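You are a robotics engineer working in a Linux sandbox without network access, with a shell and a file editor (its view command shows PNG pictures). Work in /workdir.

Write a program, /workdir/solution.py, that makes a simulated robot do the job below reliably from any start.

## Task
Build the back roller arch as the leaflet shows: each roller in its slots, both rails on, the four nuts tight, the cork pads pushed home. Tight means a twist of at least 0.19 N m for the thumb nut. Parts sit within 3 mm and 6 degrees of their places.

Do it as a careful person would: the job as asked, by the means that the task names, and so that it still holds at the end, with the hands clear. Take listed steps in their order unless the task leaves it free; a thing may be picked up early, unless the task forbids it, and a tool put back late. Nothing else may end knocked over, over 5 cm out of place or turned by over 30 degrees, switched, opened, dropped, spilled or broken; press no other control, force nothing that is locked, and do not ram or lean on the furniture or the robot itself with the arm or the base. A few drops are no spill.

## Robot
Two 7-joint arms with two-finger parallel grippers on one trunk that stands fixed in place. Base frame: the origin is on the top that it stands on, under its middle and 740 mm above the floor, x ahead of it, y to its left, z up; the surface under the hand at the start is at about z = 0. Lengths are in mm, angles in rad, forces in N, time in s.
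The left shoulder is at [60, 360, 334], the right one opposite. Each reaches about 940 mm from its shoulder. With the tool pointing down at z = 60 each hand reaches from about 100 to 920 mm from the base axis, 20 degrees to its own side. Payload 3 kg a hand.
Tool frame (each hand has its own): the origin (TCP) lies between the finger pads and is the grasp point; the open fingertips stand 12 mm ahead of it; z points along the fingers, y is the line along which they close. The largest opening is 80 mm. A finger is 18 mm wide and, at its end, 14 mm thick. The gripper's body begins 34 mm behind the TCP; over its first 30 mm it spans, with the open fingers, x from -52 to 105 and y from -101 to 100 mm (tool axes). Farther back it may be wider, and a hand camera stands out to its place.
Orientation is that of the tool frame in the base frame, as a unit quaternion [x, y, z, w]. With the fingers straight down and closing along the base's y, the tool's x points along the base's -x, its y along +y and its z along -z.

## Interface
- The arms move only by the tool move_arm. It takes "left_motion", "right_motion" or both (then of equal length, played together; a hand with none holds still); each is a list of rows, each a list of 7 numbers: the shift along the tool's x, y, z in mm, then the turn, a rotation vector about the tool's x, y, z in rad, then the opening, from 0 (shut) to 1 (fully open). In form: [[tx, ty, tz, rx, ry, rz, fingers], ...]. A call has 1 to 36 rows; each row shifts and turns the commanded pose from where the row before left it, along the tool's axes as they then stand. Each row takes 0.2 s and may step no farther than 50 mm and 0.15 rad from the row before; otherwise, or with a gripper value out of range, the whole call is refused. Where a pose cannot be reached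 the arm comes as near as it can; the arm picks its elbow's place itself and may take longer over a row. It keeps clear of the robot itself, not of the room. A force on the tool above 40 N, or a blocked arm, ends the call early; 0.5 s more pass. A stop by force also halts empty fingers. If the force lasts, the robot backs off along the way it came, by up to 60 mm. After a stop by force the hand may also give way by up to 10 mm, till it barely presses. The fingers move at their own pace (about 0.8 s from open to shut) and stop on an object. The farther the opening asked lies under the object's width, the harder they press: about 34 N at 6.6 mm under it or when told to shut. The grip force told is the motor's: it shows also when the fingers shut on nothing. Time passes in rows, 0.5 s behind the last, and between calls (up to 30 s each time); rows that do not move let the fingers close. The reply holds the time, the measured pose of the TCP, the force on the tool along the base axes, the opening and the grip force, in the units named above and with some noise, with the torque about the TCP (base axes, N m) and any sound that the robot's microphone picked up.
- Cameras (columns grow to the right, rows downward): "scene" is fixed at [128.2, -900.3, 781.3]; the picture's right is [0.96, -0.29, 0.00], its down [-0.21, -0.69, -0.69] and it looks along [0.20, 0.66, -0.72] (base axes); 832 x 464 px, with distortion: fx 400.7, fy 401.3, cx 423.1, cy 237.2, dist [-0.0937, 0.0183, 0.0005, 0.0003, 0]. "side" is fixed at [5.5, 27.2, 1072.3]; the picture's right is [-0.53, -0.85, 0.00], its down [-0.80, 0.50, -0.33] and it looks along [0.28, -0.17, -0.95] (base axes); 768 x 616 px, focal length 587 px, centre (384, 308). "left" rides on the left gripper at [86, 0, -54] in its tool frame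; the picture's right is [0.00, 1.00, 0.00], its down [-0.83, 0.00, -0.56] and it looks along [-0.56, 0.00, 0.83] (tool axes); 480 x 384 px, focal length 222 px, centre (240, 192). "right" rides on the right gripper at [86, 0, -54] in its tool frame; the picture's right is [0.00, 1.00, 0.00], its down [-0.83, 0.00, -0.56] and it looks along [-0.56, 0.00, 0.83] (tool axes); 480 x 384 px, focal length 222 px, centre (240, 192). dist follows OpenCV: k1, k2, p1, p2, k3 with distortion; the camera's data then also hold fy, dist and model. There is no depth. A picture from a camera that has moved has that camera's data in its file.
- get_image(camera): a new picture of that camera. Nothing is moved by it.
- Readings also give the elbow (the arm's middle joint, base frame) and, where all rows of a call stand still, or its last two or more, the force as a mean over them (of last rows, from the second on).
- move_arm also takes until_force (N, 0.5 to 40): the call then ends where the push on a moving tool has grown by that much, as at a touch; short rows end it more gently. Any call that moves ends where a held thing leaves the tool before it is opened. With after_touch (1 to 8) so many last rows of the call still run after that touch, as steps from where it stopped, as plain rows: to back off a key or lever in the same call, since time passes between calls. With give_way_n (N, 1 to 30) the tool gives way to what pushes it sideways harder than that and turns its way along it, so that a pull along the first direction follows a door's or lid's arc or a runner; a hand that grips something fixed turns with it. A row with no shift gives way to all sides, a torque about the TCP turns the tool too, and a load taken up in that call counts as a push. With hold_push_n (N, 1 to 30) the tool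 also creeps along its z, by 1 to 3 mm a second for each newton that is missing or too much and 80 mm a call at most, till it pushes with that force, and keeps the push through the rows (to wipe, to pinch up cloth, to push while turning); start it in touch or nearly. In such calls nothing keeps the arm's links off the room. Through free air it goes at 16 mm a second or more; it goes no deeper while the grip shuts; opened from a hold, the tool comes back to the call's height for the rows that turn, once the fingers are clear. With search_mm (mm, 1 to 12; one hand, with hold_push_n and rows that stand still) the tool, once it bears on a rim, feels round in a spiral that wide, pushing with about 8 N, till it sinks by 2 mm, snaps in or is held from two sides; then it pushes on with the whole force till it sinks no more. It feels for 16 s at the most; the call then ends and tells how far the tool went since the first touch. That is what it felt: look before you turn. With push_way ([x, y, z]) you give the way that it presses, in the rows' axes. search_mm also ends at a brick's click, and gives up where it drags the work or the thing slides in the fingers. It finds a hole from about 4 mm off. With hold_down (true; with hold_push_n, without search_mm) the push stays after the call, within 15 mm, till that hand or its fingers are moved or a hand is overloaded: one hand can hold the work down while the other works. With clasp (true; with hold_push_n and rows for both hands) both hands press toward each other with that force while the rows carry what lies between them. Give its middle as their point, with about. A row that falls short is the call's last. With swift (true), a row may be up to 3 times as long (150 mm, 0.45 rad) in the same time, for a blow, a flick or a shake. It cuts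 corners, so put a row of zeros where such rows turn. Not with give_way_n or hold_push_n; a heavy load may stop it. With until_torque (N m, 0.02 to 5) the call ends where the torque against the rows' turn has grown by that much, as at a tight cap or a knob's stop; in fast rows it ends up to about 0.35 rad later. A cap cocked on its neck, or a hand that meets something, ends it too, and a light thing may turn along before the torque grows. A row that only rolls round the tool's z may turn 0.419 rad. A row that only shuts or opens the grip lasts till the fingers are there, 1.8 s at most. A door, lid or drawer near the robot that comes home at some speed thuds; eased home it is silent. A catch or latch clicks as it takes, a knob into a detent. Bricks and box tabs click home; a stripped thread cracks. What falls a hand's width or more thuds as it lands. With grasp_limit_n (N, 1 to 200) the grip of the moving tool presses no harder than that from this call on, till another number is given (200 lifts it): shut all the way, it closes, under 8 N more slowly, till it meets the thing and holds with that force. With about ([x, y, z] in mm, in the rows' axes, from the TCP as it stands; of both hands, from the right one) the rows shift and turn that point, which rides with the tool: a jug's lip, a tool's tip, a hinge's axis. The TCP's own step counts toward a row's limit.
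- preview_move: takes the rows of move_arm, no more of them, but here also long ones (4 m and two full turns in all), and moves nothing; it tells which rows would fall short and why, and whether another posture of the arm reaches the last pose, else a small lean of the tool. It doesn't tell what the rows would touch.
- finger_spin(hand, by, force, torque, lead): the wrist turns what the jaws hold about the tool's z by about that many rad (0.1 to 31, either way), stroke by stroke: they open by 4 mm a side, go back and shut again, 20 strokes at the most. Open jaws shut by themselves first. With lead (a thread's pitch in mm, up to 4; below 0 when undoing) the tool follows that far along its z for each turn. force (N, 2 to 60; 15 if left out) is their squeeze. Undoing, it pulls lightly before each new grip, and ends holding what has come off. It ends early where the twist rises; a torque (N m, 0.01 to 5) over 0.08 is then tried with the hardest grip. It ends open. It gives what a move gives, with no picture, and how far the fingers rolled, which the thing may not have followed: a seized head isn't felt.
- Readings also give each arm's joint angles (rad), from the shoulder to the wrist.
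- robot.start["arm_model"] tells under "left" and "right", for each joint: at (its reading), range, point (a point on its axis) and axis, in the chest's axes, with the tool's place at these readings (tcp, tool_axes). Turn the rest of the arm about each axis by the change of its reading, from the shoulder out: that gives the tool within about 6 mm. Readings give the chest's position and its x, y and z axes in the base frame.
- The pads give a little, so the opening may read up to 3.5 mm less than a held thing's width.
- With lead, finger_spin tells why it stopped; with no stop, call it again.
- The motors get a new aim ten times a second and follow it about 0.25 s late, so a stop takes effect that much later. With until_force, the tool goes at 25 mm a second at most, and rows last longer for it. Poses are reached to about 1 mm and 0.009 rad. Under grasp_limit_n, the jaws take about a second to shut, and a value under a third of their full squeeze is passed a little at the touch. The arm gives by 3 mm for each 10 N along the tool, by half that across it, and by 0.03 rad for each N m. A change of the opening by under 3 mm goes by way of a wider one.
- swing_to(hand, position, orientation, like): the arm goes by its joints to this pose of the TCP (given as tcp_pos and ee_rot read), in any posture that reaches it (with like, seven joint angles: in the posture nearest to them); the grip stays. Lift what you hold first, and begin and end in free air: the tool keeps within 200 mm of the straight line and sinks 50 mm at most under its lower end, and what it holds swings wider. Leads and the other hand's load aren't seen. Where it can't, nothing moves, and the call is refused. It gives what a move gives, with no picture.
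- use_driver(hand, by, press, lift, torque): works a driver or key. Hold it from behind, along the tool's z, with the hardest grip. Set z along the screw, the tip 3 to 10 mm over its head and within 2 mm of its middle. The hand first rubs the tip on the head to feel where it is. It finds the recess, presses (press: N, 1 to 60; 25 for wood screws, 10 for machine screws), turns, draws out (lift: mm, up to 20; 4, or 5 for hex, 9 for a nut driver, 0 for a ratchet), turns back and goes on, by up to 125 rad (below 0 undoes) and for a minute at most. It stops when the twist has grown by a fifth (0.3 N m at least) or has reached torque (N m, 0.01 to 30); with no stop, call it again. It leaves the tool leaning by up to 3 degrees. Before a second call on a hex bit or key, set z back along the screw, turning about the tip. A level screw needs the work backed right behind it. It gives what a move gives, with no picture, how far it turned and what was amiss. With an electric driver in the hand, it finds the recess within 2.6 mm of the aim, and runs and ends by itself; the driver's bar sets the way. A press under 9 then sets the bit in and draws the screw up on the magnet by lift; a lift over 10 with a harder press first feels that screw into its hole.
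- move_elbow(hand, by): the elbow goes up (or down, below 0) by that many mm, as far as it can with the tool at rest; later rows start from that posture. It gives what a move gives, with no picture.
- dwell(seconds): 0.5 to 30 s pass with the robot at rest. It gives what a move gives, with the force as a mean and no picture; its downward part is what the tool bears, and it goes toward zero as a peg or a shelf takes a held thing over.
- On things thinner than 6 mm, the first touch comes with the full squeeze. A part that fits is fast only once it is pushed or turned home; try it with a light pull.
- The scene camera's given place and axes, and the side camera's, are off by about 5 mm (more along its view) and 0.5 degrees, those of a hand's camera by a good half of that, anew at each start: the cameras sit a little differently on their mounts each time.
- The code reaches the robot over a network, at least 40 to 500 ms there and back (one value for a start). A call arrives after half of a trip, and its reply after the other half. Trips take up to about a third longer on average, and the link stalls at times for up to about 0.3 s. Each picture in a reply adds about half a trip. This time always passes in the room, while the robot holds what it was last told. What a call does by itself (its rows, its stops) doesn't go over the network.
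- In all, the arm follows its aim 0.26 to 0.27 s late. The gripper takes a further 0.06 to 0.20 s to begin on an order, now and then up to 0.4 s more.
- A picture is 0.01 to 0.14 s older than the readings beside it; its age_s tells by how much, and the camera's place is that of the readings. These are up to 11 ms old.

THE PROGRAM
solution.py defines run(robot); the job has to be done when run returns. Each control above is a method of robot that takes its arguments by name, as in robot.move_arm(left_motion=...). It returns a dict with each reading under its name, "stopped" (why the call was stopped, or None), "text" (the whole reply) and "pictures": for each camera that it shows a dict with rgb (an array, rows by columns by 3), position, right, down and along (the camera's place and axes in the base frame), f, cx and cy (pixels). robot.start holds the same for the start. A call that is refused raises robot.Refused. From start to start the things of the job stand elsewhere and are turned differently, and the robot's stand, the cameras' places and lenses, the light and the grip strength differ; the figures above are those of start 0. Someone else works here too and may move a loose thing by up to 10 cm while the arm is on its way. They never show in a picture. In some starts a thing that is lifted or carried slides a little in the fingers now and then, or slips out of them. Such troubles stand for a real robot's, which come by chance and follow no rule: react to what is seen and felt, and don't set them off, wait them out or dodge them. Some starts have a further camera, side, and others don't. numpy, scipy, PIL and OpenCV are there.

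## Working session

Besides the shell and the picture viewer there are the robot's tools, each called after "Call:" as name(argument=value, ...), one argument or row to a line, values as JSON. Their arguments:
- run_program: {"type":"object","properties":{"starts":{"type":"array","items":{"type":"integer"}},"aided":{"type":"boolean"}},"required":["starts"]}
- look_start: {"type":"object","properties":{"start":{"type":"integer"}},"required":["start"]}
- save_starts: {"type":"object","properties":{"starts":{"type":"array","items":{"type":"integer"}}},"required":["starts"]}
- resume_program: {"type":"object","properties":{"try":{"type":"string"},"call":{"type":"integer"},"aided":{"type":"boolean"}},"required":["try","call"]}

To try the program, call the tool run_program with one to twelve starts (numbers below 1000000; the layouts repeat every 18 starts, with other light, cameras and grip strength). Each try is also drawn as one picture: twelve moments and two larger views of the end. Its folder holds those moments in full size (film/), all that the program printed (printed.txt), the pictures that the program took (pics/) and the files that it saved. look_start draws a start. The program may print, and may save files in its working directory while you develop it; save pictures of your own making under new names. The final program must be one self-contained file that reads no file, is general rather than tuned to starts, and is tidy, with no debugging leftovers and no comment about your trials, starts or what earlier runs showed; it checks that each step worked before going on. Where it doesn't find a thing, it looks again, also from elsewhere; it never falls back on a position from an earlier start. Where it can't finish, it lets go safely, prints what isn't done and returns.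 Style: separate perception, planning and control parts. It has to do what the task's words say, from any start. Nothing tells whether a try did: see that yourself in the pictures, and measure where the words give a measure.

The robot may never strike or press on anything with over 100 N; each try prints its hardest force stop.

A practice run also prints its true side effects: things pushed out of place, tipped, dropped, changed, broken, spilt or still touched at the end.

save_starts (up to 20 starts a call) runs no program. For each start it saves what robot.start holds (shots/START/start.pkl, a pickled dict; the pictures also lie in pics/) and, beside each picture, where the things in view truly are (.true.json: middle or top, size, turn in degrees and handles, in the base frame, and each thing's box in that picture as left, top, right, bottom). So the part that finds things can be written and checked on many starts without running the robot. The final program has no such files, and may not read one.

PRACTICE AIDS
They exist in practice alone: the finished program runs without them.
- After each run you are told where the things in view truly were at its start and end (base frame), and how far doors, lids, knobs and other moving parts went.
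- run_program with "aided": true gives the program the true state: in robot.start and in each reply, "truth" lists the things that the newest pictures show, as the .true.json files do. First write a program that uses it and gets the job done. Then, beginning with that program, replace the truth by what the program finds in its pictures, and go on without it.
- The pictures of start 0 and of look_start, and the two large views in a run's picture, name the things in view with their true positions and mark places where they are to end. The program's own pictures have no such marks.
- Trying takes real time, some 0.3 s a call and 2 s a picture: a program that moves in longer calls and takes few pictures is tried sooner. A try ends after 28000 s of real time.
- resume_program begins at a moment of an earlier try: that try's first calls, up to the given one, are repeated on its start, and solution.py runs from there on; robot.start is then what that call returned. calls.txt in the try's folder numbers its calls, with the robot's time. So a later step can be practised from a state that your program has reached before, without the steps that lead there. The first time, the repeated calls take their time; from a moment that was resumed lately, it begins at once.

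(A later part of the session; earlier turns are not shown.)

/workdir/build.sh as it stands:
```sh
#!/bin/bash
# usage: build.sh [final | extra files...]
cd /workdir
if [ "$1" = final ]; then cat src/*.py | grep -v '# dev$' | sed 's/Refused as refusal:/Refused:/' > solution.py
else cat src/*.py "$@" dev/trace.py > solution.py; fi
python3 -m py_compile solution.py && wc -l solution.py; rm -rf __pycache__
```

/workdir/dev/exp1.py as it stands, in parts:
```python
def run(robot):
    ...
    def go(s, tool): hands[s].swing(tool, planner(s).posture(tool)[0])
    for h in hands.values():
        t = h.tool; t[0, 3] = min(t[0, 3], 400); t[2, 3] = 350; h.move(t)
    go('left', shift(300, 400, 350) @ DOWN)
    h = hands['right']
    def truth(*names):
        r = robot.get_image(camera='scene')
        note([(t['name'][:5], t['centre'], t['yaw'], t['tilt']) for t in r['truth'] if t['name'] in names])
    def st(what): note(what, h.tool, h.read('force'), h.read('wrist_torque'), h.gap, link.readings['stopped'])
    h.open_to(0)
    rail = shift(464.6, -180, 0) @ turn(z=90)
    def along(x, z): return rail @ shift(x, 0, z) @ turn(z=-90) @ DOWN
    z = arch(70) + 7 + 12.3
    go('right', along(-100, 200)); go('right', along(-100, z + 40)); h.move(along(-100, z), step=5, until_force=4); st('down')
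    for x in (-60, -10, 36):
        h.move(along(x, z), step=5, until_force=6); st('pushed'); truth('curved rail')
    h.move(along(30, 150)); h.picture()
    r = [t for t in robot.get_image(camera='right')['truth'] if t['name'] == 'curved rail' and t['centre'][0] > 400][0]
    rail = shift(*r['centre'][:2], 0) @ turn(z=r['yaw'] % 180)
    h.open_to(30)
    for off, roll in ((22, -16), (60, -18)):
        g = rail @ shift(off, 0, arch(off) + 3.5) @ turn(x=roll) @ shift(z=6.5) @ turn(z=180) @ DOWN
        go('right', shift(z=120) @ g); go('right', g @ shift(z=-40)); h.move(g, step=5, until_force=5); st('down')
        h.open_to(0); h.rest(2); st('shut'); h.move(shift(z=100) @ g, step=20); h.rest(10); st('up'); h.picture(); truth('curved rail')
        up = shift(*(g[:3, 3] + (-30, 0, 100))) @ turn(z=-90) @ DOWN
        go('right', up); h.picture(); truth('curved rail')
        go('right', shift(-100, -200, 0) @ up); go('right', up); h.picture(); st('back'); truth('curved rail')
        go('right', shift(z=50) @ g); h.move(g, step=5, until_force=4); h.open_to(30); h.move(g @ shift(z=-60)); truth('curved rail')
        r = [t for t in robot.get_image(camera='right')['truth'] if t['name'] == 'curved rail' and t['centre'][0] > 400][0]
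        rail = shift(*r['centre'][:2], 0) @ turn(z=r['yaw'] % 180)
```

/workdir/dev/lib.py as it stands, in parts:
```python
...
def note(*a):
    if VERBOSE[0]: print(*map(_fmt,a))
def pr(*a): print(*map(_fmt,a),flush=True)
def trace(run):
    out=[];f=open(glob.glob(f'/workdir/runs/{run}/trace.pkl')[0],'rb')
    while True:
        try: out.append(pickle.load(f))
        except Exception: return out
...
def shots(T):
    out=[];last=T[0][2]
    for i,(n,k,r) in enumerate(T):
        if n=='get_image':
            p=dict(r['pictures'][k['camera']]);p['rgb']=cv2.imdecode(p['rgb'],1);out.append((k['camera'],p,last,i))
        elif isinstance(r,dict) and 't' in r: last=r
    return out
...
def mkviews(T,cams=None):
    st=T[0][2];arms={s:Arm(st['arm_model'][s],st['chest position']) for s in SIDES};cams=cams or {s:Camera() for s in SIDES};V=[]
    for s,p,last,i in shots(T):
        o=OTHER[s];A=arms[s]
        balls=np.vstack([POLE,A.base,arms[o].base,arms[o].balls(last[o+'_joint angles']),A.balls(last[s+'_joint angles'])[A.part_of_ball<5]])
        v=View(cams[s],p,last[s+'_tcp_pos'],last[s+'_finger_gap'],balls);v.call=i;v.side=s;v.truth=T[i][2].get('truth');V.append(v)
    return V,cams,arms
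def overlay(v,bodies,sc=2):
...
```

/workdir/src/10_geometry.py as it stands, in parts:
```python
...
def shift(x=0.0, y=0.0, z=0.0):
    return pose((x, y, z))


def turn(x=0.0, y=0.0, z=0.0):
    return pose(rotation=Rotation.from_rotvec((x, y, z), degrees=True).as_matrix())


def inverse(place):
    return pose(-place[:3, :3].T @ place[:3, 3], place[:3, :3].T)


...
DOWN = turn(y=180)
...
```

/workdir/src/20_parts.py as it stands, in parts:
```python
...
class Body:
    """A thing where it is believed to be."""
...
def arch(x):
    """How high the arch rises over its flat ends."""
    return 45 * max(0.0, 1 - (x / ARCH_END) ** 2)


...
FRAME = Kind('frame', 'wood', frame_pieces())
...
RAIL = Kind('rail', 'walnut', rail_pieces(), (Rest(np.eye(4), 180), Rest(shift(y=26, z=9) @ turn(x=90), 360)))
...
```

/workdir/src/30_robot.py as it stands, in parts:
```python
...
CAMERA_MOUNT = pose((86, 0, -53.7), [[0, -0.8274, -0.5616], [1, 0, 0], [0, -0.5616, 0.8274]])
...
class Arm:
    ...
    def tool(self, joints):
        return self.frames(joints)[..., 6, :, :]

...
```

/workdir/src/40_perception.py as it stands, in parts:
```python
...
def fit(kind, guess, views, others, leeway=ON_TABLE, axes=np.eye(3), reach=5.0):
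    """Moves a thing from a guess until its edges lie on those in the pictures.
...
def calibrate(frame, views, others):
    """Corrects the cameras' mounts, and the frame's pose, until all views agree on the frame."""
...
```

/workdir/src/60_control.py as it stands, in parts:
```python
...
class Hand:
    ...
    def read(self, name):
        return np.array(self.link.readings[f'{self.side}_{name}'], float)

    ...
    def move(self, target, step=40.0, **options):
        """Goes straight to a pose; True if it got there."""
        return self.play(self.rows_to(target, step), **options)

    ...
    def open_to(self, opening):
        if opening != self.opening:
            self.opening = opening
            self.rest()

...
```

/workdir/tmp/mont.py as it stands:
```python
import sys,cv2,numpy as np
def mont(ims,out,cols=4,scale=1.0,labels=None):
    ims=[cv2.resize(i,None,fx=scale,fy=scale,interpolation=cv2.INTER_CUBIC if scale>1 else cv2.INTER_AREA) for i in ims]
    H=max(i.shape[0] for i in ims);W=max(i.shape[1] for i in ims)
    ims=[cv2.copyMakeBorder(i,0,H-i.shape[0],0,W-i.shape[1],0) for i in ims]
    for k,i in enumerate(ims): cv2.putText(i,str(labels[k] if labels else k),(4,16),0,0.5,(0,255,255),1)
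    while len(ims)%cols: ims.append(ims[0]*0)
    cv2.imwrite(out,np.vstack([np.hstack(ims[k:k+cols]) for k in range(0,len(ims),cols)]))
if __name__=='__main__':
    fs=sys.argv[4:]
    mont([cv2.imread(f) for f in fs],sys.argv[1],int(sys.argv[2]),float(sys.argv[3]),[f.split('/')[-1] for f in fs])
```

View /workdir/tmp/m.png

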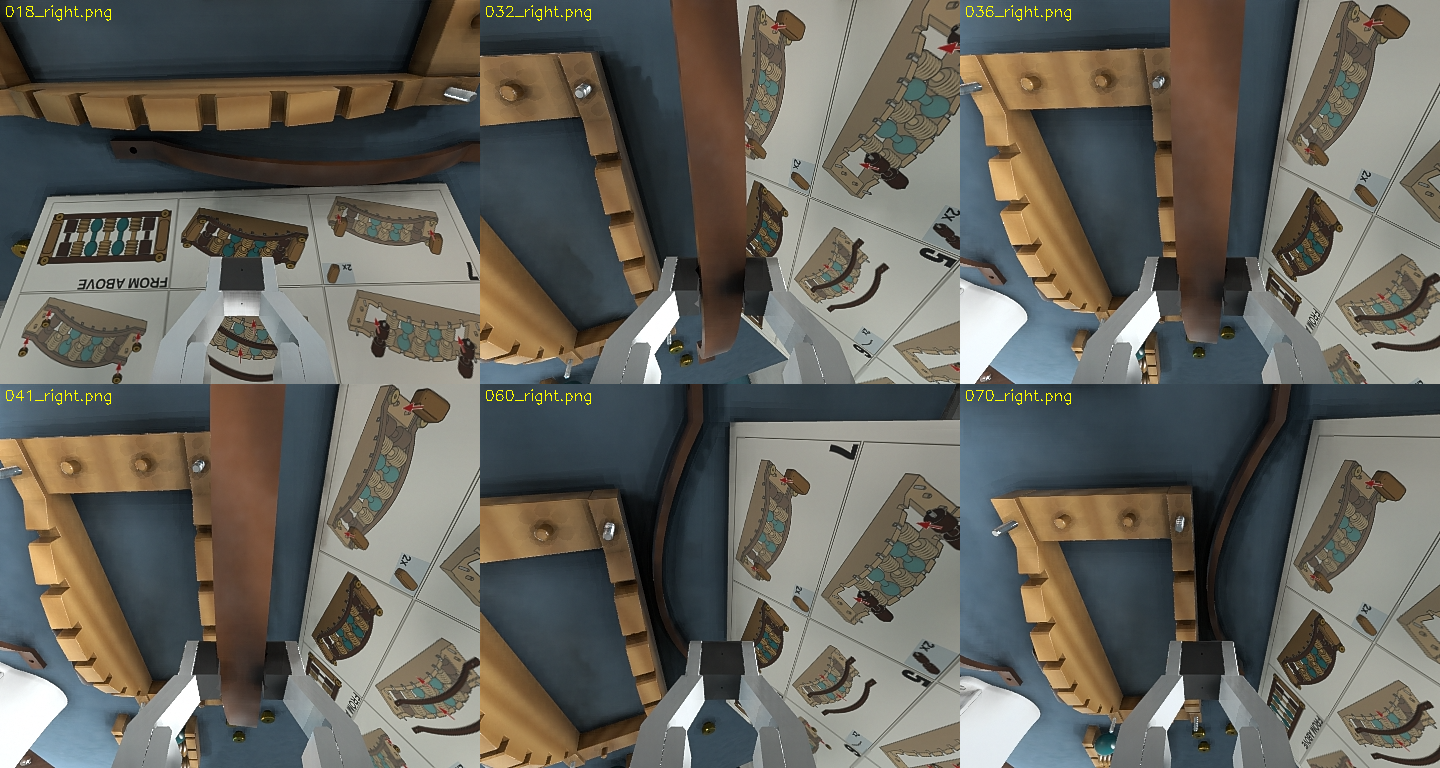

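```bash
cd /workdir/dev && cat > t12.py <<'E'
from lib import *
V0,cams,arms=mkviews(trace('013*'))
f=Body(FRAME,shift(348,-170,0)@turn(z=92))
calibrate(f,V0[:1]+V0[2:5],[]);pr(f,[inverse(CAMERA_MOUNT)@c.mount for c in cams.values()])
ims=[]
for v in V0[2:5]:
    best=None
    for roll in (0,-8,-16):
      for pitch in (-6,0,6):
        G=shift(22,0,arch(22)+3.5)@turn(x=roll)@turn(y=pitch)@shift(z=6.5)@turn(z=180)@DOWN
        r=fit(RAIL,v.tool@inverse(G),[v],[],(3,3,3,10,8,2),v.tool[:3,:3],reach=12)
        if best is None or r.support>best.support: best=r
    pr(v.call,inverse(best.body.pose)@v.tool,best[1:])
    ims.append(overlay(v,[best.body],3)[:,420:1020])
mont(ims,'/workdir/tmp/m.png',3)
E
python3 t12.py; sed -n 8,30p ../runs/013*/moves.txt | cut -c1-150
```

```text
14 #8 move_ r 9 <464.2 -249.2 54.3|0.2 -0.1 -0.1> F [0.3, -0.6, -0.8] M [-0.01, 0.01, 0.02] gap 0.0 1.1s stopped in row 9 (right hand): the force on t
18 #10 move_ r 12 <466.1 -191.8 55.6|-0.3 -0.1 0.0> F [-0.8, -1.4, 3.1] M [0.03, 0.0, -0.01] gap 0.0 1.6s stopped in row 12 (right hand): the force on
20 #12 move_ r 10 <465.1 -165.6 54.4|0.1 0.3 0.2> F [-0.6, 0.2, 2.4] M [0.0, 0.0, 0.01] gap 0.0 1.0s stopped in row 7 (right hand): the force on the t
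21 #14 move_ r 3 <463.5 -149.1 148.3|0.1 -0.1 -0.0> F [0.0, 0.1, -0.2] M [-0.04, 0.02, 0.02] gap 0.0 0.4s
22 #15 move_ r 1 <463.5 -149.1 148.5|0.0 -0.1 0.0> F [-0.2, 0.4, 0.4] M [0.0, -0.01, 0.01] gap 0.0 0.2s
23 #18 move_ r 1 <463.5 -149.1 148.4|0.0 -0.1 0.0> F [-0.2, -0.1, -0.1] M [0.01, 0.03, 0.02] gap 30.0 0.3s
29 #19 swing r 0 <464.7 -60.9 173.8|-90.2 0.0 16.1> F [0.2, -0.5, 1.0] M [0.0, -0.01, 0.0] gap 30.0 1.5s
32 #20 swing r 0 <453.0 -61.1 91.9|-90.2 0.0 15.9> F [0.8, -0.5, -0.5] M [-0.02, 0.01, -0.04] gap 30.0 0.9s
34 #21 move_ r 9 <464.0 -61.0 52.7|-90.2 0.0 15.9> F [0.6, -0.1, 0.1] M [0.0, -0.04, 0.03] gap 30.0 0.6s
35 #22 move_ r 1 <464.1 -60.9 53.0|-90.1 0.0 15.9> F [0.4, -0.8, 0.4] M [-0.01, -0.01, 0.06] gap 18.2 0.5s
36 #23 move_ r 2 <464.1 -61.0 53.0|-90.1 0.0 15.9> F [0.0, 0.2, -0.1] M [-0.01, 0.01, 0.04] gap 18.2 0.8s
38 #24 move_ r 6 <463.8 -60.2 154.2|-90.2 0.0 15.9> F [-0.4, -0.9, -0.6] M [0.0, 0.02, 0.0] gap 18.2 0.9s
41 #25 move_ r 10 <463.8 -60.0 154.0|-90.2 0.0 15.9> F [-0.1, 0.0, -0.1] M [0.03, -0.03, 0.01] gap 18.2 1.0s
41 #26 move_ r 1 <463.8 -60.0 154.0|-90.2 0.0 15.9> F [0.3, 0.0, -1.0] M [0.0, 0.01, -0.01] gap 18.1 0.7s
44 #29 swing r 0 <434.3 -61.2 154.1|-90.3 0.3 -0.0> F [-0.6, 0.2, 0.5] M [0.02, 0.0, 0.01] gap 17.4 1.3s
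45 #30 move_ r 1 <434.4 -61.3 154.0|-90.2 -0.0 -0.2> F [0.0, -0.4, -0.1] M [0.0, 0.03, 0.01] gap 17.4 0.4s
46 #34 swing r 0 <434.4 -61.3 153.9|-90.2 -0.0 -0.2> F [-0.6, -0.9, -0.3] M [0.03, 0.01, -0.03] gap 17.4 0.4s
47 #35 move_ r 1 <434.4 -61.3 153.9|-90.2 -0.0 -0.2> F [-0.3, -0.4, -0.4] M [0.03, 0.03, 0.02] gap 17.4 0.4s
50 #38 swing r 0 <464.2 -60.4 103.7|-89.9 -0.1 16.0> F [-0.3, 0.0, 0.1] M [0.02, 0.04, 0.02] gap 17.4 1.3s
52 #39 move_ r 11 <463.0 -61.9 52.8|-89.8 -0.4 16.0> F [0.2, 0.8, 1.1] M [-0.18, -0.03, 0.07] gap 17.4 1.3s
53 #40 move_ r 1 <463.0 -62.0 52.7|-89.8 -0.0 16.1> F [1.2, -0.3, 0.4] M [-0.04, 0.02, 0.01] gap 30.3 0.7s
54 #41 move_ r 2 <447.0 -61.9 110.2|-89.8 0.1 16.1> F [0.1, -0.1, 0.7] M [-0.03, 0.03, -0.01] gap 30.3 0.4s
56 #44 swing r 0 <451.1 -23.0 167.4|-88.1 -0.0 17.8> F [0.5, 0.0, -0.4] M [0.0, 0.0, -0.01] gap 30.3 0.3sTraceback (most recent call last):
  File "/workdir/dev/t12.py", line 2, in <module>
    V0,cams,arms=mkviews(trace('013*'))
                 ~~~~~~~^^^^^^^^^^^^^^^
  File "/workdir/dev/lib.py", line 47, in mkviews
    o=OTHER[s];A=arms[s]
      ~~~~~^^^
KeyError: 'scene'
```

View /workdir/tmp/m.png

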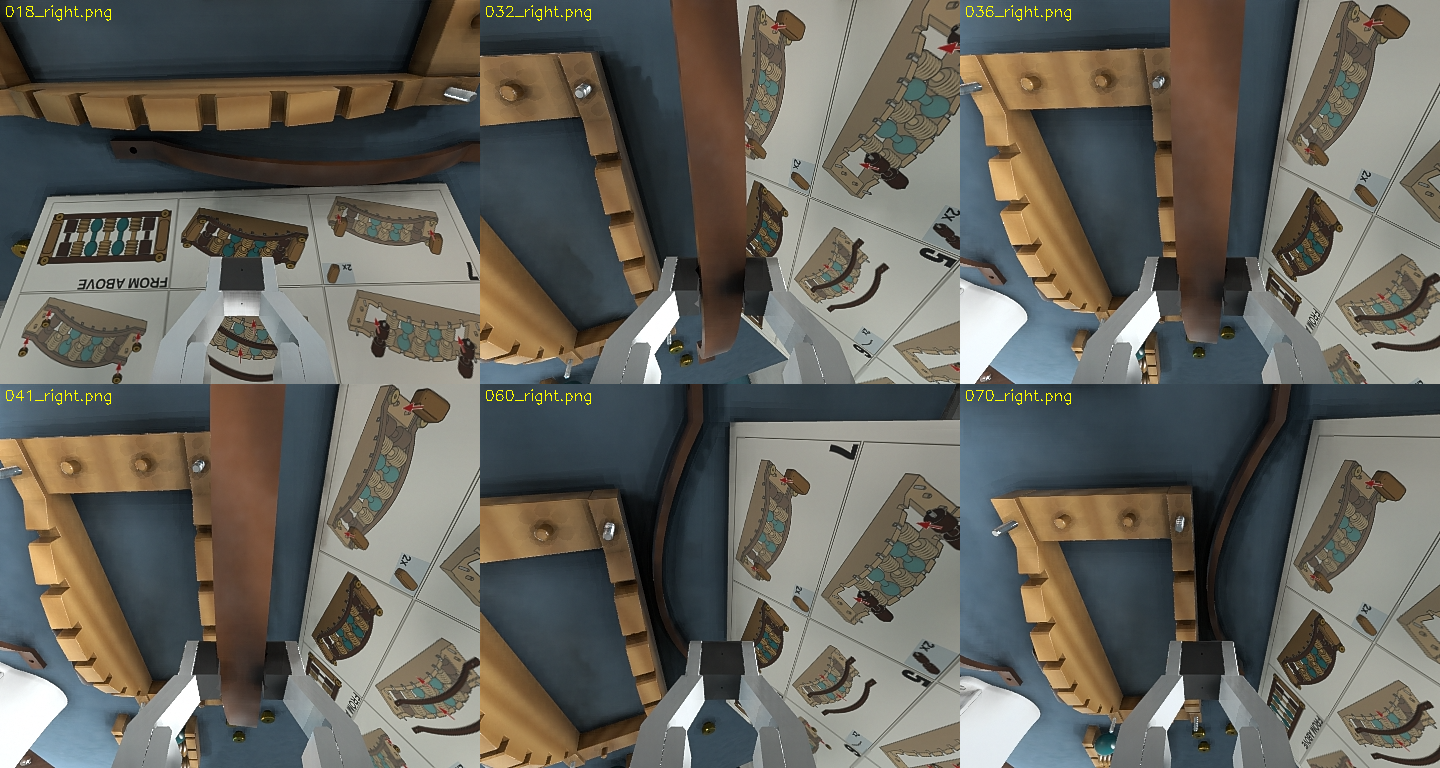

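```bash
cd /workdir/dev && sed -i "s/if n=='get_image':\$/if n=='get_image' and k['camera'] in SIDES:/; s/elif isinstance(r,dict) and 't' in r: last=r/elif isinstance(r,dict) and 'left_tcp_pos' in r: last=r/" lib.py && python3 t12.py
```

```text
frame<346.0 -166.1 0.0|91.1 -0.0 0.0> [<0.0 0.0 0.0|0.0 0.0 -0.0> <2.4 -0.7 2.1|0.4 -0.2 -0.0>]
27 <21.7 3.9 51.8|-178.7 -0.7 15.4> [0.80 None 1.31]
31 <26.3 2.1 51.5|-179.6 -6.8 -5.2> [0.90 None 5.50]
36 <26.3 2.1 51.1|-179.8 -6.6 -5.9> [0.91 None 3.82]
```

View /workdir/tmp/m.png

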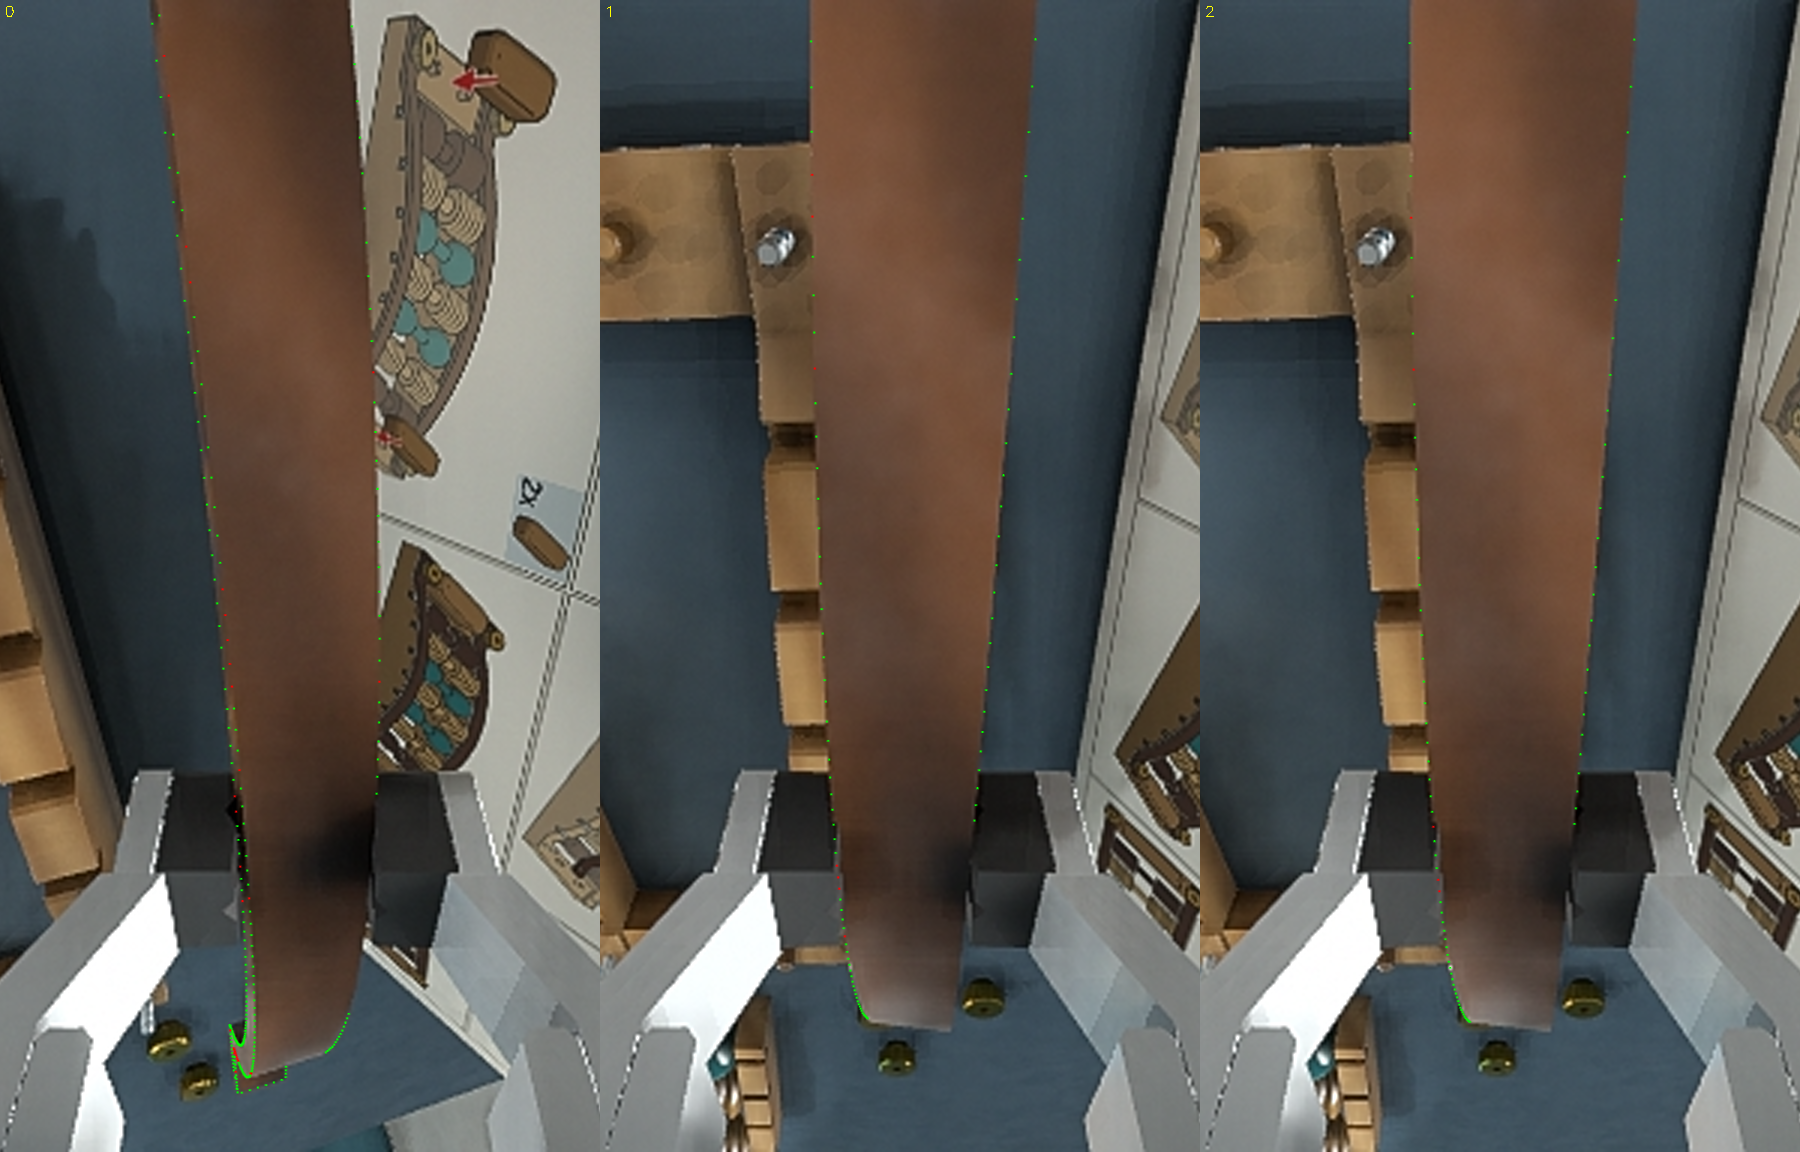

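```bash
cd /workdir && python3 - <<'E'
s=open('dev/exp1.py').read()
s=s[:s.index("    h.open_to(0)\n")]+'''    h.open_to(30)
    def rl(): return [t for t in robot.get_image(camera='right')['truth'] if t['name'] == 'curved rail' and t['centre'][0] < 400][0]
    def tr(w): r = rl(); note('  ', w, h.gap, (np.array(r['centre']) - h.tool[:3, 3]).round(1), r['yaw'], r['tilt'], r['foot_top_z'])
    go('right', shift(250, -100, 300) @ turn(z=90) @ DOWN)
    for off, roll, up in ((-22, 0, 6.5), (-22, 0, 1), (-22, -16, 1), (0, -16, 1), (0, -16, 6.5), (-22, -8, 6.5), (-50, 0, 1), (-22, -16, 6.5)):
        r = rl(); note('case', off, roll, up)
        if r['tilt'] > 20: break
        rail = shift(*r['centre'][:2], 0) @ turn(z=r['yaw'] % 180)
        g = rail @ shift(off, 0, arch(off) + 3.5) @ turn(x=-roll) @ shift(z=up) @ DOWN
        lv = rail @ shift(off, 0, arch(off) + 3.5 + up) @ DOWN
        go('right', g @ shift(z=-40)); h.move(g, step=5, until_force=5)
        h.open_to(0); h.move(shift(z=100) @ g, step=20); tr('up')
        go('right', shift(z=100) @ lv); tr('level')
        go('right', shift(180, 0, 200) @ lv @ turn(z=30)); go('right', shift(z=50) @ lv); tr('swung')
        h.move(lv, step=5, until_force=3); h.open_to(30); h.move(shift(z=50) @ lv)
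    h.open_to(0)
    for x0, sg in ((100, 1), (125, -1)):
        r = rl(); rail = shift(*r['centre'][:2], 0) @ turn(z=r['yaw'] % 180)
        rail = shift(464.6, -180 + (sg < 0) * 60, 0) @ turn(z=90)
        def along(x, z): return rail @ shift(sg * x, 0, z) @ turn(x=15) @ turn(z=-90) @ DOWN
        z = arch(x0) + 7 + 14
        go('right', shift(300, -200, 250) @ DOWN); go('right', along(-x0 - 30, z + 60)); h.move(along(-x0 - 30, z), step=5, until_force=4); st('down')
        for x in (15, 30, 45, 60):
            h.move(along(-x0 - 14 + x, z), step=5, until_force=4); st('pushed')
        truth('curved rail'); h.move(along(-x0 + 30, 200))
'''
open('dev/exp1.py','w').write(s)
E
./build.sh dev/exp1.py
```

```text
1116 solution.py
```

Call:
run_program(
  starts=[0,18],
  aided=true,
)

```text
start 0: the program ran to its end; ended at 203 s after 140 calls; force stops 2, the hardest at 40 N; side effects: none; picture: runs/014_start0/film.png
truly, at the start (base frame, mm): arch frame middle [348.0, -170.0, 37.0], turned -88.0 degrees; smooth roller middle [275.0, 159.0, 24.0], turned -90.0 degrees; ridged roller middle [275.0, 215.0, 24.0], turned -90.0 degrees; ball roller middle [275.0, -463.0, 24.0], turned -94.0 degrees; ridged roller middle [272.0, -518.0, 24.0], turned -94.0 degrees; ball roller middle [275.0, 103.0, 24.0], turned -90.0 degrees; ridged roller middle [265.0, -630.0, 24.0], turned -94.0 degrees; smooth roller middle [228.0, -224.0, 18.0], turned 175.0 degrees; curved rail middle [134.0, -98.0, 26.0], turned -91.0 degrees; cork pad middle [347.0, 288.0, 14.0], turned 86.0 degrees; curved rail middle [465.0, -180.0, 26.0], turned -90.0 degrees; cork pad middle [449.0, 217.0, 14.0], turned 26.0 degrees; thumb nut middle [421.0, -448.0, 8.0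], turned 95.0 degrees; thumb nut middle [433.0, -521.0, 8.0], turned 73.0 degrees; thumb nut middle [598.0, -417.0, 8.0], turned -152.0 degrees; thumb nut middle [487.0, -432.0, 8.0], turned -139.0 degrees
truly, at the end (base frame, mm): arch frame middle [348.0, -170.0, 37.0], turned -88.0 degrees; smooth roller middle [275.0, 159.0, 24.0], turned -90.0 degrees; ridged roller middle [275.0, 215.0, 24.0], turned -90.0 degrees; ball roller middle [275.0, -463.0, 24.0], turned -94.0 degrees; ridged roller middle [272.0, -518.0, 24.0], turned -94.0 degrees; ball roller middle [275.0, 103.0, 24.0], turned -90.0 degrees; ridged roller middle [265.0, -630.0, 24.0], turned -94.0 degrees; smooth roller middle [228.0, -224.0, 18.0], turned 175.0 degrees; curved rail middle [166.0, -101.0, 26.0], turned -89.0 degrees; cork pad middle [347.0, 288.0, 14.0], turned 86.0 degrees; curved rail middle [465.0, -181.0, 26.0], turned -90.0 degrees; cork pad middle [449.0, 217.0, 14.0], turned 26.0 degrees; thumb nut middle [421.0, -448.0, 8.0], turned 95.0 degrees; thumb nut middle [433.0, -521.0, 8.0], turned 73.0 degrees; thumb nut middle [598.0, -417.0, 8.0], turned -152.0 degrees; thumb nut middle [487.0, -432.0, 8.0], turned -139.0 degrees

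start 18: the program ran to its end; ended at 231 s after 141 calls; force stops 1, the hardest at 40 N; side effects: none; picture: runs/014_start18/film.png
truly, at the start (base frame, mm): arch frame middle [348.0, -170.0, 37.0], turned -88.0 degrees; smooth roller middle [275.0, 159.0, 24.0], turned -90.0 degrees; ridged roller middle [275.0, 215.0, 24.0], turned -90.0 degrees; ball roller middle [275.0, -463.0, 24.0], turned -94.0 degrees; ridged roller middle [272.0, -518.0, 24.0], turned -94.0 degrees; ball roller middle [275.0, 103.0, 24.0], turned -90.0 degrees; ridged roller middle [265.0, -630.0, 24.0], turned -94.0 degrees; smooth roller middle [228.0, -224.0, 18.0], turned 175.0 degrees; curved rail middle [134.0, -98.0, 26.0], turned -91.0 degrees; cork pad middle [347.0, 288.0, 14.0], turned 86.0 degrees; curved rail middle [465.0, -180.0, 26.0], turned -90.0 degrees; cork pad middle [449.0, 217.0, 14.0], turned 26.0 degrees; thumb nut middle [421.0, -448.0, 8.0], turned 95.0 degrees; thumb nut middle [433.0, -521.0, 8.0], turned 73.0 degrees; thumb nut middle [598.0, -417.0, 8.0], turned -152.0 degrees; thumb nut middle [487.0, -432.0, 8.0], turned -139.0 degrees
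truly, at the end (base frame, mm): arch frame middle [348.0, -170.0, 37.0], turned -88.0 degrees; smooth roller middle [275.0, 160.0, 24.0], turned -90.0 degrees; ridged roller middle [275.0, 216.0, 24.0], turned -90.0 degrees; ball roller middle [275.0, -463.0, 24.0], turned -94.0 degrees; ridged roller middle [272.0, -518.0, 24.0], turned -94.0 degrees; ball roller middle [275.0, 103.0, 24.0], turned -90.0 degrees; ridged roller middle [265.0, -630.0, 24.0], turned -94.0 degrees; smooth roller middle [228.0, -224.0, 18.0], turned 175.0 degrees; curved rail middle [180.0, -102.0, 26.0], turned -93.0 degrees; cork pad middle [347.0, 288.0, 14.0], turned 86.0 degrees; curved rail middle [466.0, -180.0, 26.0], turned -90.0 degrees; cork pad middle [449.0, 217.0, 14.0], turned 26.0 degrees; thumb nut middle [421.0, -448.0, 8.0], turned 95.0 degrees; thumb nut middle [433.0, -521.0, 8.0], turned 73.0 degrees; thumb nut middle [598.0, -417.0, 8.0], turned -152.0 degrees; thumb nut middle [487.0, -432.0, 8.0], turned -139.0 degrees
```

```bash
cd /workdir && for f in runs/014*/log.txt; do cat $f | sed 's/\[curve \[13..00[^]]*\][^]]*\]//; s/\.00//g' | cut -c1-130; done
```

```text
9 #6 case -22 0 6.50
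17 #11    up 17.30 [  0.4  22.9 -25.6] -91 4 [89 166]
18 #13    level 17.30 [  0.3  23.3 -25.6] -91 4 [90 167]
18 #14 REFUSED swing_to it found no way there; nothing moved
20 #16    swung 17.30 [ -0.1  22.9 -25.8] -91 3 [41 115]
25 #20 case -22 0 1
31 #25    up 17.50 [  0.   22.7 -21.6] -91 3 [93 162]
32 #27    level 17.50 [  0.3  23.7 -21.6] -91 3 [93 162]
32 #28 REFUSED swing_to it found no way there; nothing moved
34 #30    swung 17.50 [  0.1  22.6 -21.8] -91 2 [44 110]
39 #34 case -22 -16 1
47 #39    up 18.20 [  0.6  23.7 -18.9] -94 9 [74 186]
47 #40 REFUSED swing_to it found no way there; nothing moved
47 #41    level 18.20 [  0.6  23.7 -18.9] -94 9 [74 186]
49 #43 REFUSED swing_to it found no way there; nothing moved
49 #44    swung 18.20 [ 17.   18.2 -18.4] -121 17 [172 288]
65 #49 case 0 -16 1
73 #54    up 18.20 [ -0.2   0.9 -23.8] -91 2 [94 160]
75 #56    level 18.20 [  6.9   1.5 -22.6] -90 17 [92 161]
80 #59    swung 18.10 [  6.    1.  -22.2] -90 17 [42 111]
85 #63 case 0 -16 6.50
93 #68    up 18.10 [ -1.2  -0.2 -28.9] -90 1 [99 152]
95 #70    level 18.10 [  5.9  -0.3 -27.7] -90 16 [99 155]
100 #73    swung 18.10 [  6.2  -0.2 -28.1] -90 17 [48 105]
106 #77 case -22 -8 6.50
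112 #82    up 18.10 [ -0.4  22.1 -28.4] -90 1 [101 154]
114 #84    level 18.10 [  3.4  22.  -28. ] -90 9 [98 154]
116 #86 REFUSED swing_to it found no way there; nothing moved
116 #87    swung 18.10 [ 14.3  17.6 -28. ] -120 9 [199 254]
132 #92 case -50 0 1
141 #97    up 17.40 [ -0.3  49.2 -18.3] -90 0 [100 153]
142 #99    level 17.40 [  0.   49.4 -18.9] -90 0 [99 152]
142 #100 REFUSED swing_to it found no way there; nothing moved
143 #102    swung 17.40 [  0.1  49.4 -18.8] -90 0 [49 102]
149 #106 case -22 -16 6.50
157 #111    up 0.10 [  -0.6   21.8 -126.1] -89 0 [0 53]
159 #113    level 0.10 [  -0.9   21.4 -127.8] -89 0 [0 53]
165 #116    swung 0.10 [  0.   21.1 -78.1] -89 0 [0 53]
179 #124 down <464.8 -310.4 44.4|0.3 14.7 0.1> [ 0.7 -0.5 -0.1] [ 0.01  0.   -0.03] 0 None
181 #125 pushed <464.1 -283.5 44.9|0.3 14.7 0.1> [ 0.3 -0.3  0.8] [0.   0.03 0.02] 0 stopped in row 7 (right hand): the force on t
183 #126 pushed <465.0 -266.6 44.4|-0.3 15.2 -0.1> [0.4 0.7 0.9] [ 0.02 -0.03  0.  ] 0 stopped in row 4 (right hand): the force on
184 #127 pushed <465.1 -266.5 44.3|-0.3 15.2 -0.1> [-0.5 -0.4 -0.1] [-0.05 -0.01  0.  ] 0 stopped in row 2 (right hand): the force
186 #128 pushed <464.7 -251.2 43.9|-0.3 15.2 -0.1> [ 0.4 -0.5 -0.1] [0.   0.05 0.01] 0 stopped in row 5 (right hand): the force on
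186 #129 [[curve [166 -101 26] -89 0] [curve [465 -133 26] -90 0]]
195 #134 down <464.1 35.0 32.0|-0.0 14.9 -0.2> [-0.3  0.1  0.5] [ 0.04  0.05 -0.01] 0 None
197 #135 pushed <464.9 4.3 32.5|0.1 14.9 -0.2> [0.6 0.7 3.3] [-0.02  0.01  0.01] 0 None
199 #136 pushed <465.0 -11.7 32.8|-0.0 14.9 -0.2> [0.5 0.1 0.7] [ 0.02 -0.03 -0.01] 0 None
200 #137 pushed <465.3 -26.0 32.7|0.1 14.9 -0.2> [ 0.7 -0.3  2.9] [ 0.   -0.03  0.02] 0 None
202 #138 pushed <465.2 -41.4 33.0|0.1 14.9 -0.2> [-0.4  1.2  2. ] [-0.02  0.02 -0.01] 0 None
202 #139 [[curve [166 -101 26] -89 0] [curve [465 -181 26] -90 0]]
203 #140 real 95.92 cpu 0.81
9 #6 case -22 0 6.50
18 #11    up 17.50 [  0.5  23.5 -25.3] -91 5 [86 169]
20 #13    level 17.50 [  0.   23.5 -26.2] -91 5 [87 170]
20 #14 REFUSED swing_to it found no way there; nothing moved
22 #16    swung 17.50 [  0.8  24.  -25.7] -91 5 [37 120]
28 #20 case -22 0 1
35 #25    up 17 [  0.4  23.4 -21.4] -91 3 [93 163]
36 #27    level 17 [  0.4  23.  -21.3] -91 3 [92 162]
36 #28 REFUSED swing_to it found no way there; nothing moved
38 #30    swung 17 [  0.5  23.1 -22.4] -90 2 [45 108]
44 #34 case -22 -16 1
53 #39    up 18.30 [  0.7  26.1 -18.8] -94 10 [73 186]
53 #40 REFUSED swing_to it found no way there; nothing moved
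53 #41    level 18.30 [  0.7  26.1 -18.8] -94 10 [73 186]
56 #43 REFUSED swing_to it found no way there; nothing moved
56 #44    swung 18 [ 18.2  19.1 -18. ] -122 17 [172 290]
72 #49 case 0 -16 1
81 #54    up 18.20 [ -0.6   0.8 -23.1] -91 4 [87 165]
83 #56    level 17.90 [  6.3   1.1 -22.2] -90 15 [87 166]
89 #59    swung 17.90 [  6.    0.9 -22.5] -91 15 [38 116]
95 #63 case 0 -16 6.50
103 #68    up 17.90 [ -2.3   0.1 -28.6] -91 1 [101 154]
106 #70    level 17.90 [  6.    0.3 -27.6] -91 15 [98 155]
112 #73    swung 17.90 [  5.7   0.  -28.1] -91 15 [49 105]
118 #77 case -22 -8 6.50
124 #82    up 17.50 [ -0.9  22.3 -26.9] -91 1 [100 153]
127 #84    level 17.50 [  2.8  21.8 -27.9] -91 7 [99 154]
130 #86 REFUSED swing_to it found no way there; nothing moved
130 #87    swung 17.50 [ 13.1  17.6 -28. ] -121 7 [198 255]
146 #92 case -50 0 1
154 #97    up 17.50 [  1.2  50.4 -18.9] -91 1 [100 152]
156 #99    level 17.50 [  1.4  50.3 -18.7] -91 1 [99 152]
156 #100 REFUSED swing_to it found no way there; nothing moved
158 #102    swung 17.50 [  1.8  50.2 -18.1] -91 1 [49 102]
164 #106 case -22 -16 6.50
173 #111    up 17.80 [ -1.8  21.5 -30.3] -92 1 [97 150]
176 #113    level 17.80 [  6.   21.9 -30.4] -92 15 [95 152]
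178 #115 REFUSED swing_to it found no way there; nothing moved
178 #116    swung 17.80 [ 16.5  14.7 -30.1] -122 15 [196 252]
205 #125 down <463.8 -310.9 44.1|0.1 15.1 0.3> [ 0.4 -0.2  0.4] [ 0.04  0.03 -0.01] 0 None
207 #126 pushed <464.5 -279.3 45.0|0.1 14.9 0.3> [0.5 0.1 0.5] [-0.04  0.01 -0.01] 0 stopped in row 7 (right hand): the force on t
208 #127 pushed <463.9 -278.9 43.7|0.0 15.1 0.1> [-1.  -0.1 -0.5] [ 0.02  0.   -0.02] 0 stopped in row 2 (right hand): the force o
210 #128 pushed <465.3 -247.8 44.9|0.0 15.1 0.0> [-0.6  0.4 -0.1] [ 0.01  0.   -0.03] 0 None
212 #129 pushed <465.9 -233.5 45.4|0.0 14.9 0.1> [-0.6 -0.9  2.2] [ 0.01  0.03 -0.03] 0 None
212 #130 [[curve [180 -102 26] -93 0] [curve [466 -120 26] -90 0]]
222 #135 down <464.5 35.3 31.5|-0.0 15.1 -0.2> [-1.   0.1 -0.3] [-0.02 -0.02 -0.01] 0 None
224 #136 pushed <464.9 4.9 32.8|-0.0 15.1 -0.1> [0.7 0.1 0.4] [0.02 0.   0.  ] 0 None
226 #137 pushed <465.2 -11.0 32.9|-0.0 15.1 -0.1> [0.3 0.4 2.7] [-0.01 -0.02  0.02] 0 None
228 #138 pushed <465.2 -25.5 33.0|-0.0 15.1 -0.2> [-0.7  1.5  4. ] [-0.01 -0.04 -0.03] 0 None
229 #139 pushed <465.7 -39.8 32.9|-0.0 15.1 -0.1> [-0.6  2.7  5.6] [-0.01 -0.01  0.02] 0 None
229 #140 [[curve [180 -102 26] -93 0] [curve [466 -179 26] -90 0]]
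231 #141 real 110.36 cpu 0.82
```

```bash
cd /workdir && grep -h "limit" runs/014*/moves.txt | cut -c1-150; sed -n 5,32p runs/014_start0/moves.txt | cut -c1-130; python3 tmp/mont.py tmp/m.png 3 1 $(ls runs/014_start0/pics/*right.png | sed -n '3p;7p;11p;15p;27p') runs/014_start0/film/01*
```

```text
83 #60 move_ r 11 <134.9 -98.6 50.7|89.1 0.0 0.2> F [-0.5, 0.1, -0.8] M [-0.09, -0.02, -0.02] gap 18.1 1.4s stopped in row 11 (right hand): the force 
154 #108 move_ r 9 <170.5 -122.1 61.8|90.8 -0.3 15.9> F [-0.4, -0.3, 0.9] M [-0.01, 0.01, 0.03] gap 30.5 0.6s stopped in row 9 (right hand): the force
170 #108 move_ r 9 <163.9 -121.6 57.3|88.9 0.1 15.7> F [-0.8, -0.3, 0.0] M [-0.01, 0.01, 0.0] gap 30.5 0.7s stopped in row 9 (right hand): the force o
9 #5 swing r 0 <249.9 -100.1 300.0|90.2 0.2 0.1> F [-0.1, 0.9, 0.4] M [-0.01, 0.0, 0.0] gap 30.2 0.6s
12 #7 swing r 0 <133.1 -120.8 94.2|88.9 -0.0 -0.2> F [-0.7, 0.0, -0.4] M [-0.01, -0.04, 0.0] gap 30.2 0.9s
14 #8 move_ r 8 <133.5 -119.4 53.5|88.8 0.0 0.2> F [0.1, -0.4, -0.7] M [-0.03, 0.01, -0.02] gap 30.2 0.8s
16 #9 move_ r 1 <133.6 -119.5 53.6|88.8 -0.2 0.0> F [-0.4, -0.8, 0.9] M [0.01, 0.01, 0.03] gap 17.3 0.5s
17 #10 move_ r 6 <131.6 -119.9 153.6|89.0 -0.0 -0.2> F [0.4, 1.7, -0.1] M [0.02, -0.06, 0.13] gap 17.3 1.0s
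18 #12 swing r 0 <133.7 -120.3 154.6|88.9 0.0 0.0> F [-0.1, -1.0, 0.1] M [0.01, 0.05, -0.02] gap 17.3 0.4s
20 #15 swing r 0 <133.1 -119.9 103.8|88.9 0.0 0.0> F [0.2, 0.1, -0.6] M [-0.01, 0.02, 0.01] gap 17.3 0.9s
23 #17 move_ r 10 <133.6 -119.8 54.1|88.7 0.2 -0.0> F [-0.2, 0.2, 0.9] M [-0.21, 0.04, -0.02] gap 17.3 1.4s
24 #18 move_ r 1 <133.4 -119.9 53.7|88.9 0.3 -0.0> F [-0.4, 0.3, -0.2] M [0.0, -0.02, 0.0] gap 30.6 0.6s
25 #19 move_ r 2 <133.7 -120.9 102.7|89.0 -0.0 -0.2> F [0.7, -0.1, 0.0] M [0.0, -0.03, 0.03] gap 30.6 0.3s
26 #21 swing r 0 <133.6 -120.0 88.0|88.9 0.0 0.2> F [0.0, 0.4, -0.3] M [0.02, 0.0, 0.01] gap 30.6 0.3s
28 #22 move_ r 8 <133.0 -120.3 48.6|88.9 0.0 0.2> F [0.5, 0.7, -0.2] M [-0.02, 0.02, 0.04] gap 30.6 0.5s
30 #23 move_ r 1 <133.0 -120.4 48.7|88.9 0.0 0.2> F [0.1, 0.0, 0.5] M [0.07, 0.03, 0.03] gap 17.5 0.7s
31 #24 move_ r 6 <135.0 -120.7 148.6|88.9 0.0 0.2> F [0.0, 0.5, -0.4] M [0.02, 0.0, 0.01] gap 17.5 1.0s
32 #26 swing r 0 <133.7 -120.7 148.6|89.0 0.0 0.2> F [0.5, 0.4, -0.6] M [-0.01, 0.01, 0.01] gap 17.5 0.4s
34 #29 swing r 0 <133.9 -119.6 98.8|88.9 0.0 0.2> F [0.2, 0.6, -1.4] M [-0.01, -0.01, 0.01] gap 17.5 0.8s
37 #31 move_ r 10 <133.0 -121.3 48.7|88.9 0.3 0.2> F [-0.7, -1.1, 0.0] M [0.03, 0.0, -0.02] gap 17.5 1.5s stopped in row 10 (right
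38 #32 move_ r 1 <133.1 -120.0 48.6|88.9 -0.2 0.0> F [-1.1, 1.1, 0.2] M [0.02, 0.01, 0.01] gap 30.3 0.3s
39 #33 move_ r 2 <133.3 -118.9 97.2|89.0 -0.2 -0.2> F [0.3, -0.3, -0.2] M [0.02, 0.03, 0.01] gap 30.3 0.3s
42 #35 swing r 0 <145.2 -119.9 86.6|88.9 0.1 16.2> F [0.3, 0.0, 0.2] M [0.0, -0.04, 0.02] gap 30.3 0.6s
44 #36 move_ r 9 <133.6 -119.1 49.1|89.0 -0.0 15.8> F [-0.1, 0.4, -0.3] M [0.0, -0.01, 0.03] gap 30.3 0.6s
45 #37 move_ r 1 <133.4 -119.4 48.9|89.0 -0.0 15.8> F [1.0, 1.2, 0.4] M [0.03, -0.01, 0.01] gap 18.2 0.4s
47 #38 move_ r 6 <134.4 -120.7 148.9|89.1 0.0 16.0> F [0.1, 0.1, -0.4] M [-0.02, -0.07, 0.11] gap 18.2 1.2s
49 #42 swing r 0 <314.0 -120.2 248.4|58.8 0.1 0.2> F [0.2, -0.5, -0.2] M [-0.03, 0.0, 0.02] gap 18.2 1.0s
57 #45 move_ r 36 <193.3 -120.3 114.3|79.1 0.0 0.0> F [-0.8, -1.0, -0.4] M [-0.06, -0.02, 0.0] gap 17.8 3.5s
62 #46 move_ r 18 <135.0 -121.3 48.9|88.9 -0.2 0.0> F [1.2, 0.3, 0.4] M [-0.07, 0.01, 0.02] gap 17.3 2.4s stopped in row 18 (right
63 #47 move_ r 1 <134.6 -120.5 49.4|89.4 0.0 0.0> F [-0.3, -0.2, 0.0] M [-0.01, -0.01, 0.0] gap 30.5 0.4s
65 #48 move_ r 2 <132.5 -118.3 89.1|89.1 0.3 -0.0> F [0.2, 0.1, -0.1] M [0.02, -0.01, 0.01] gap 30.5 0.7s right hand out of reach,
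```

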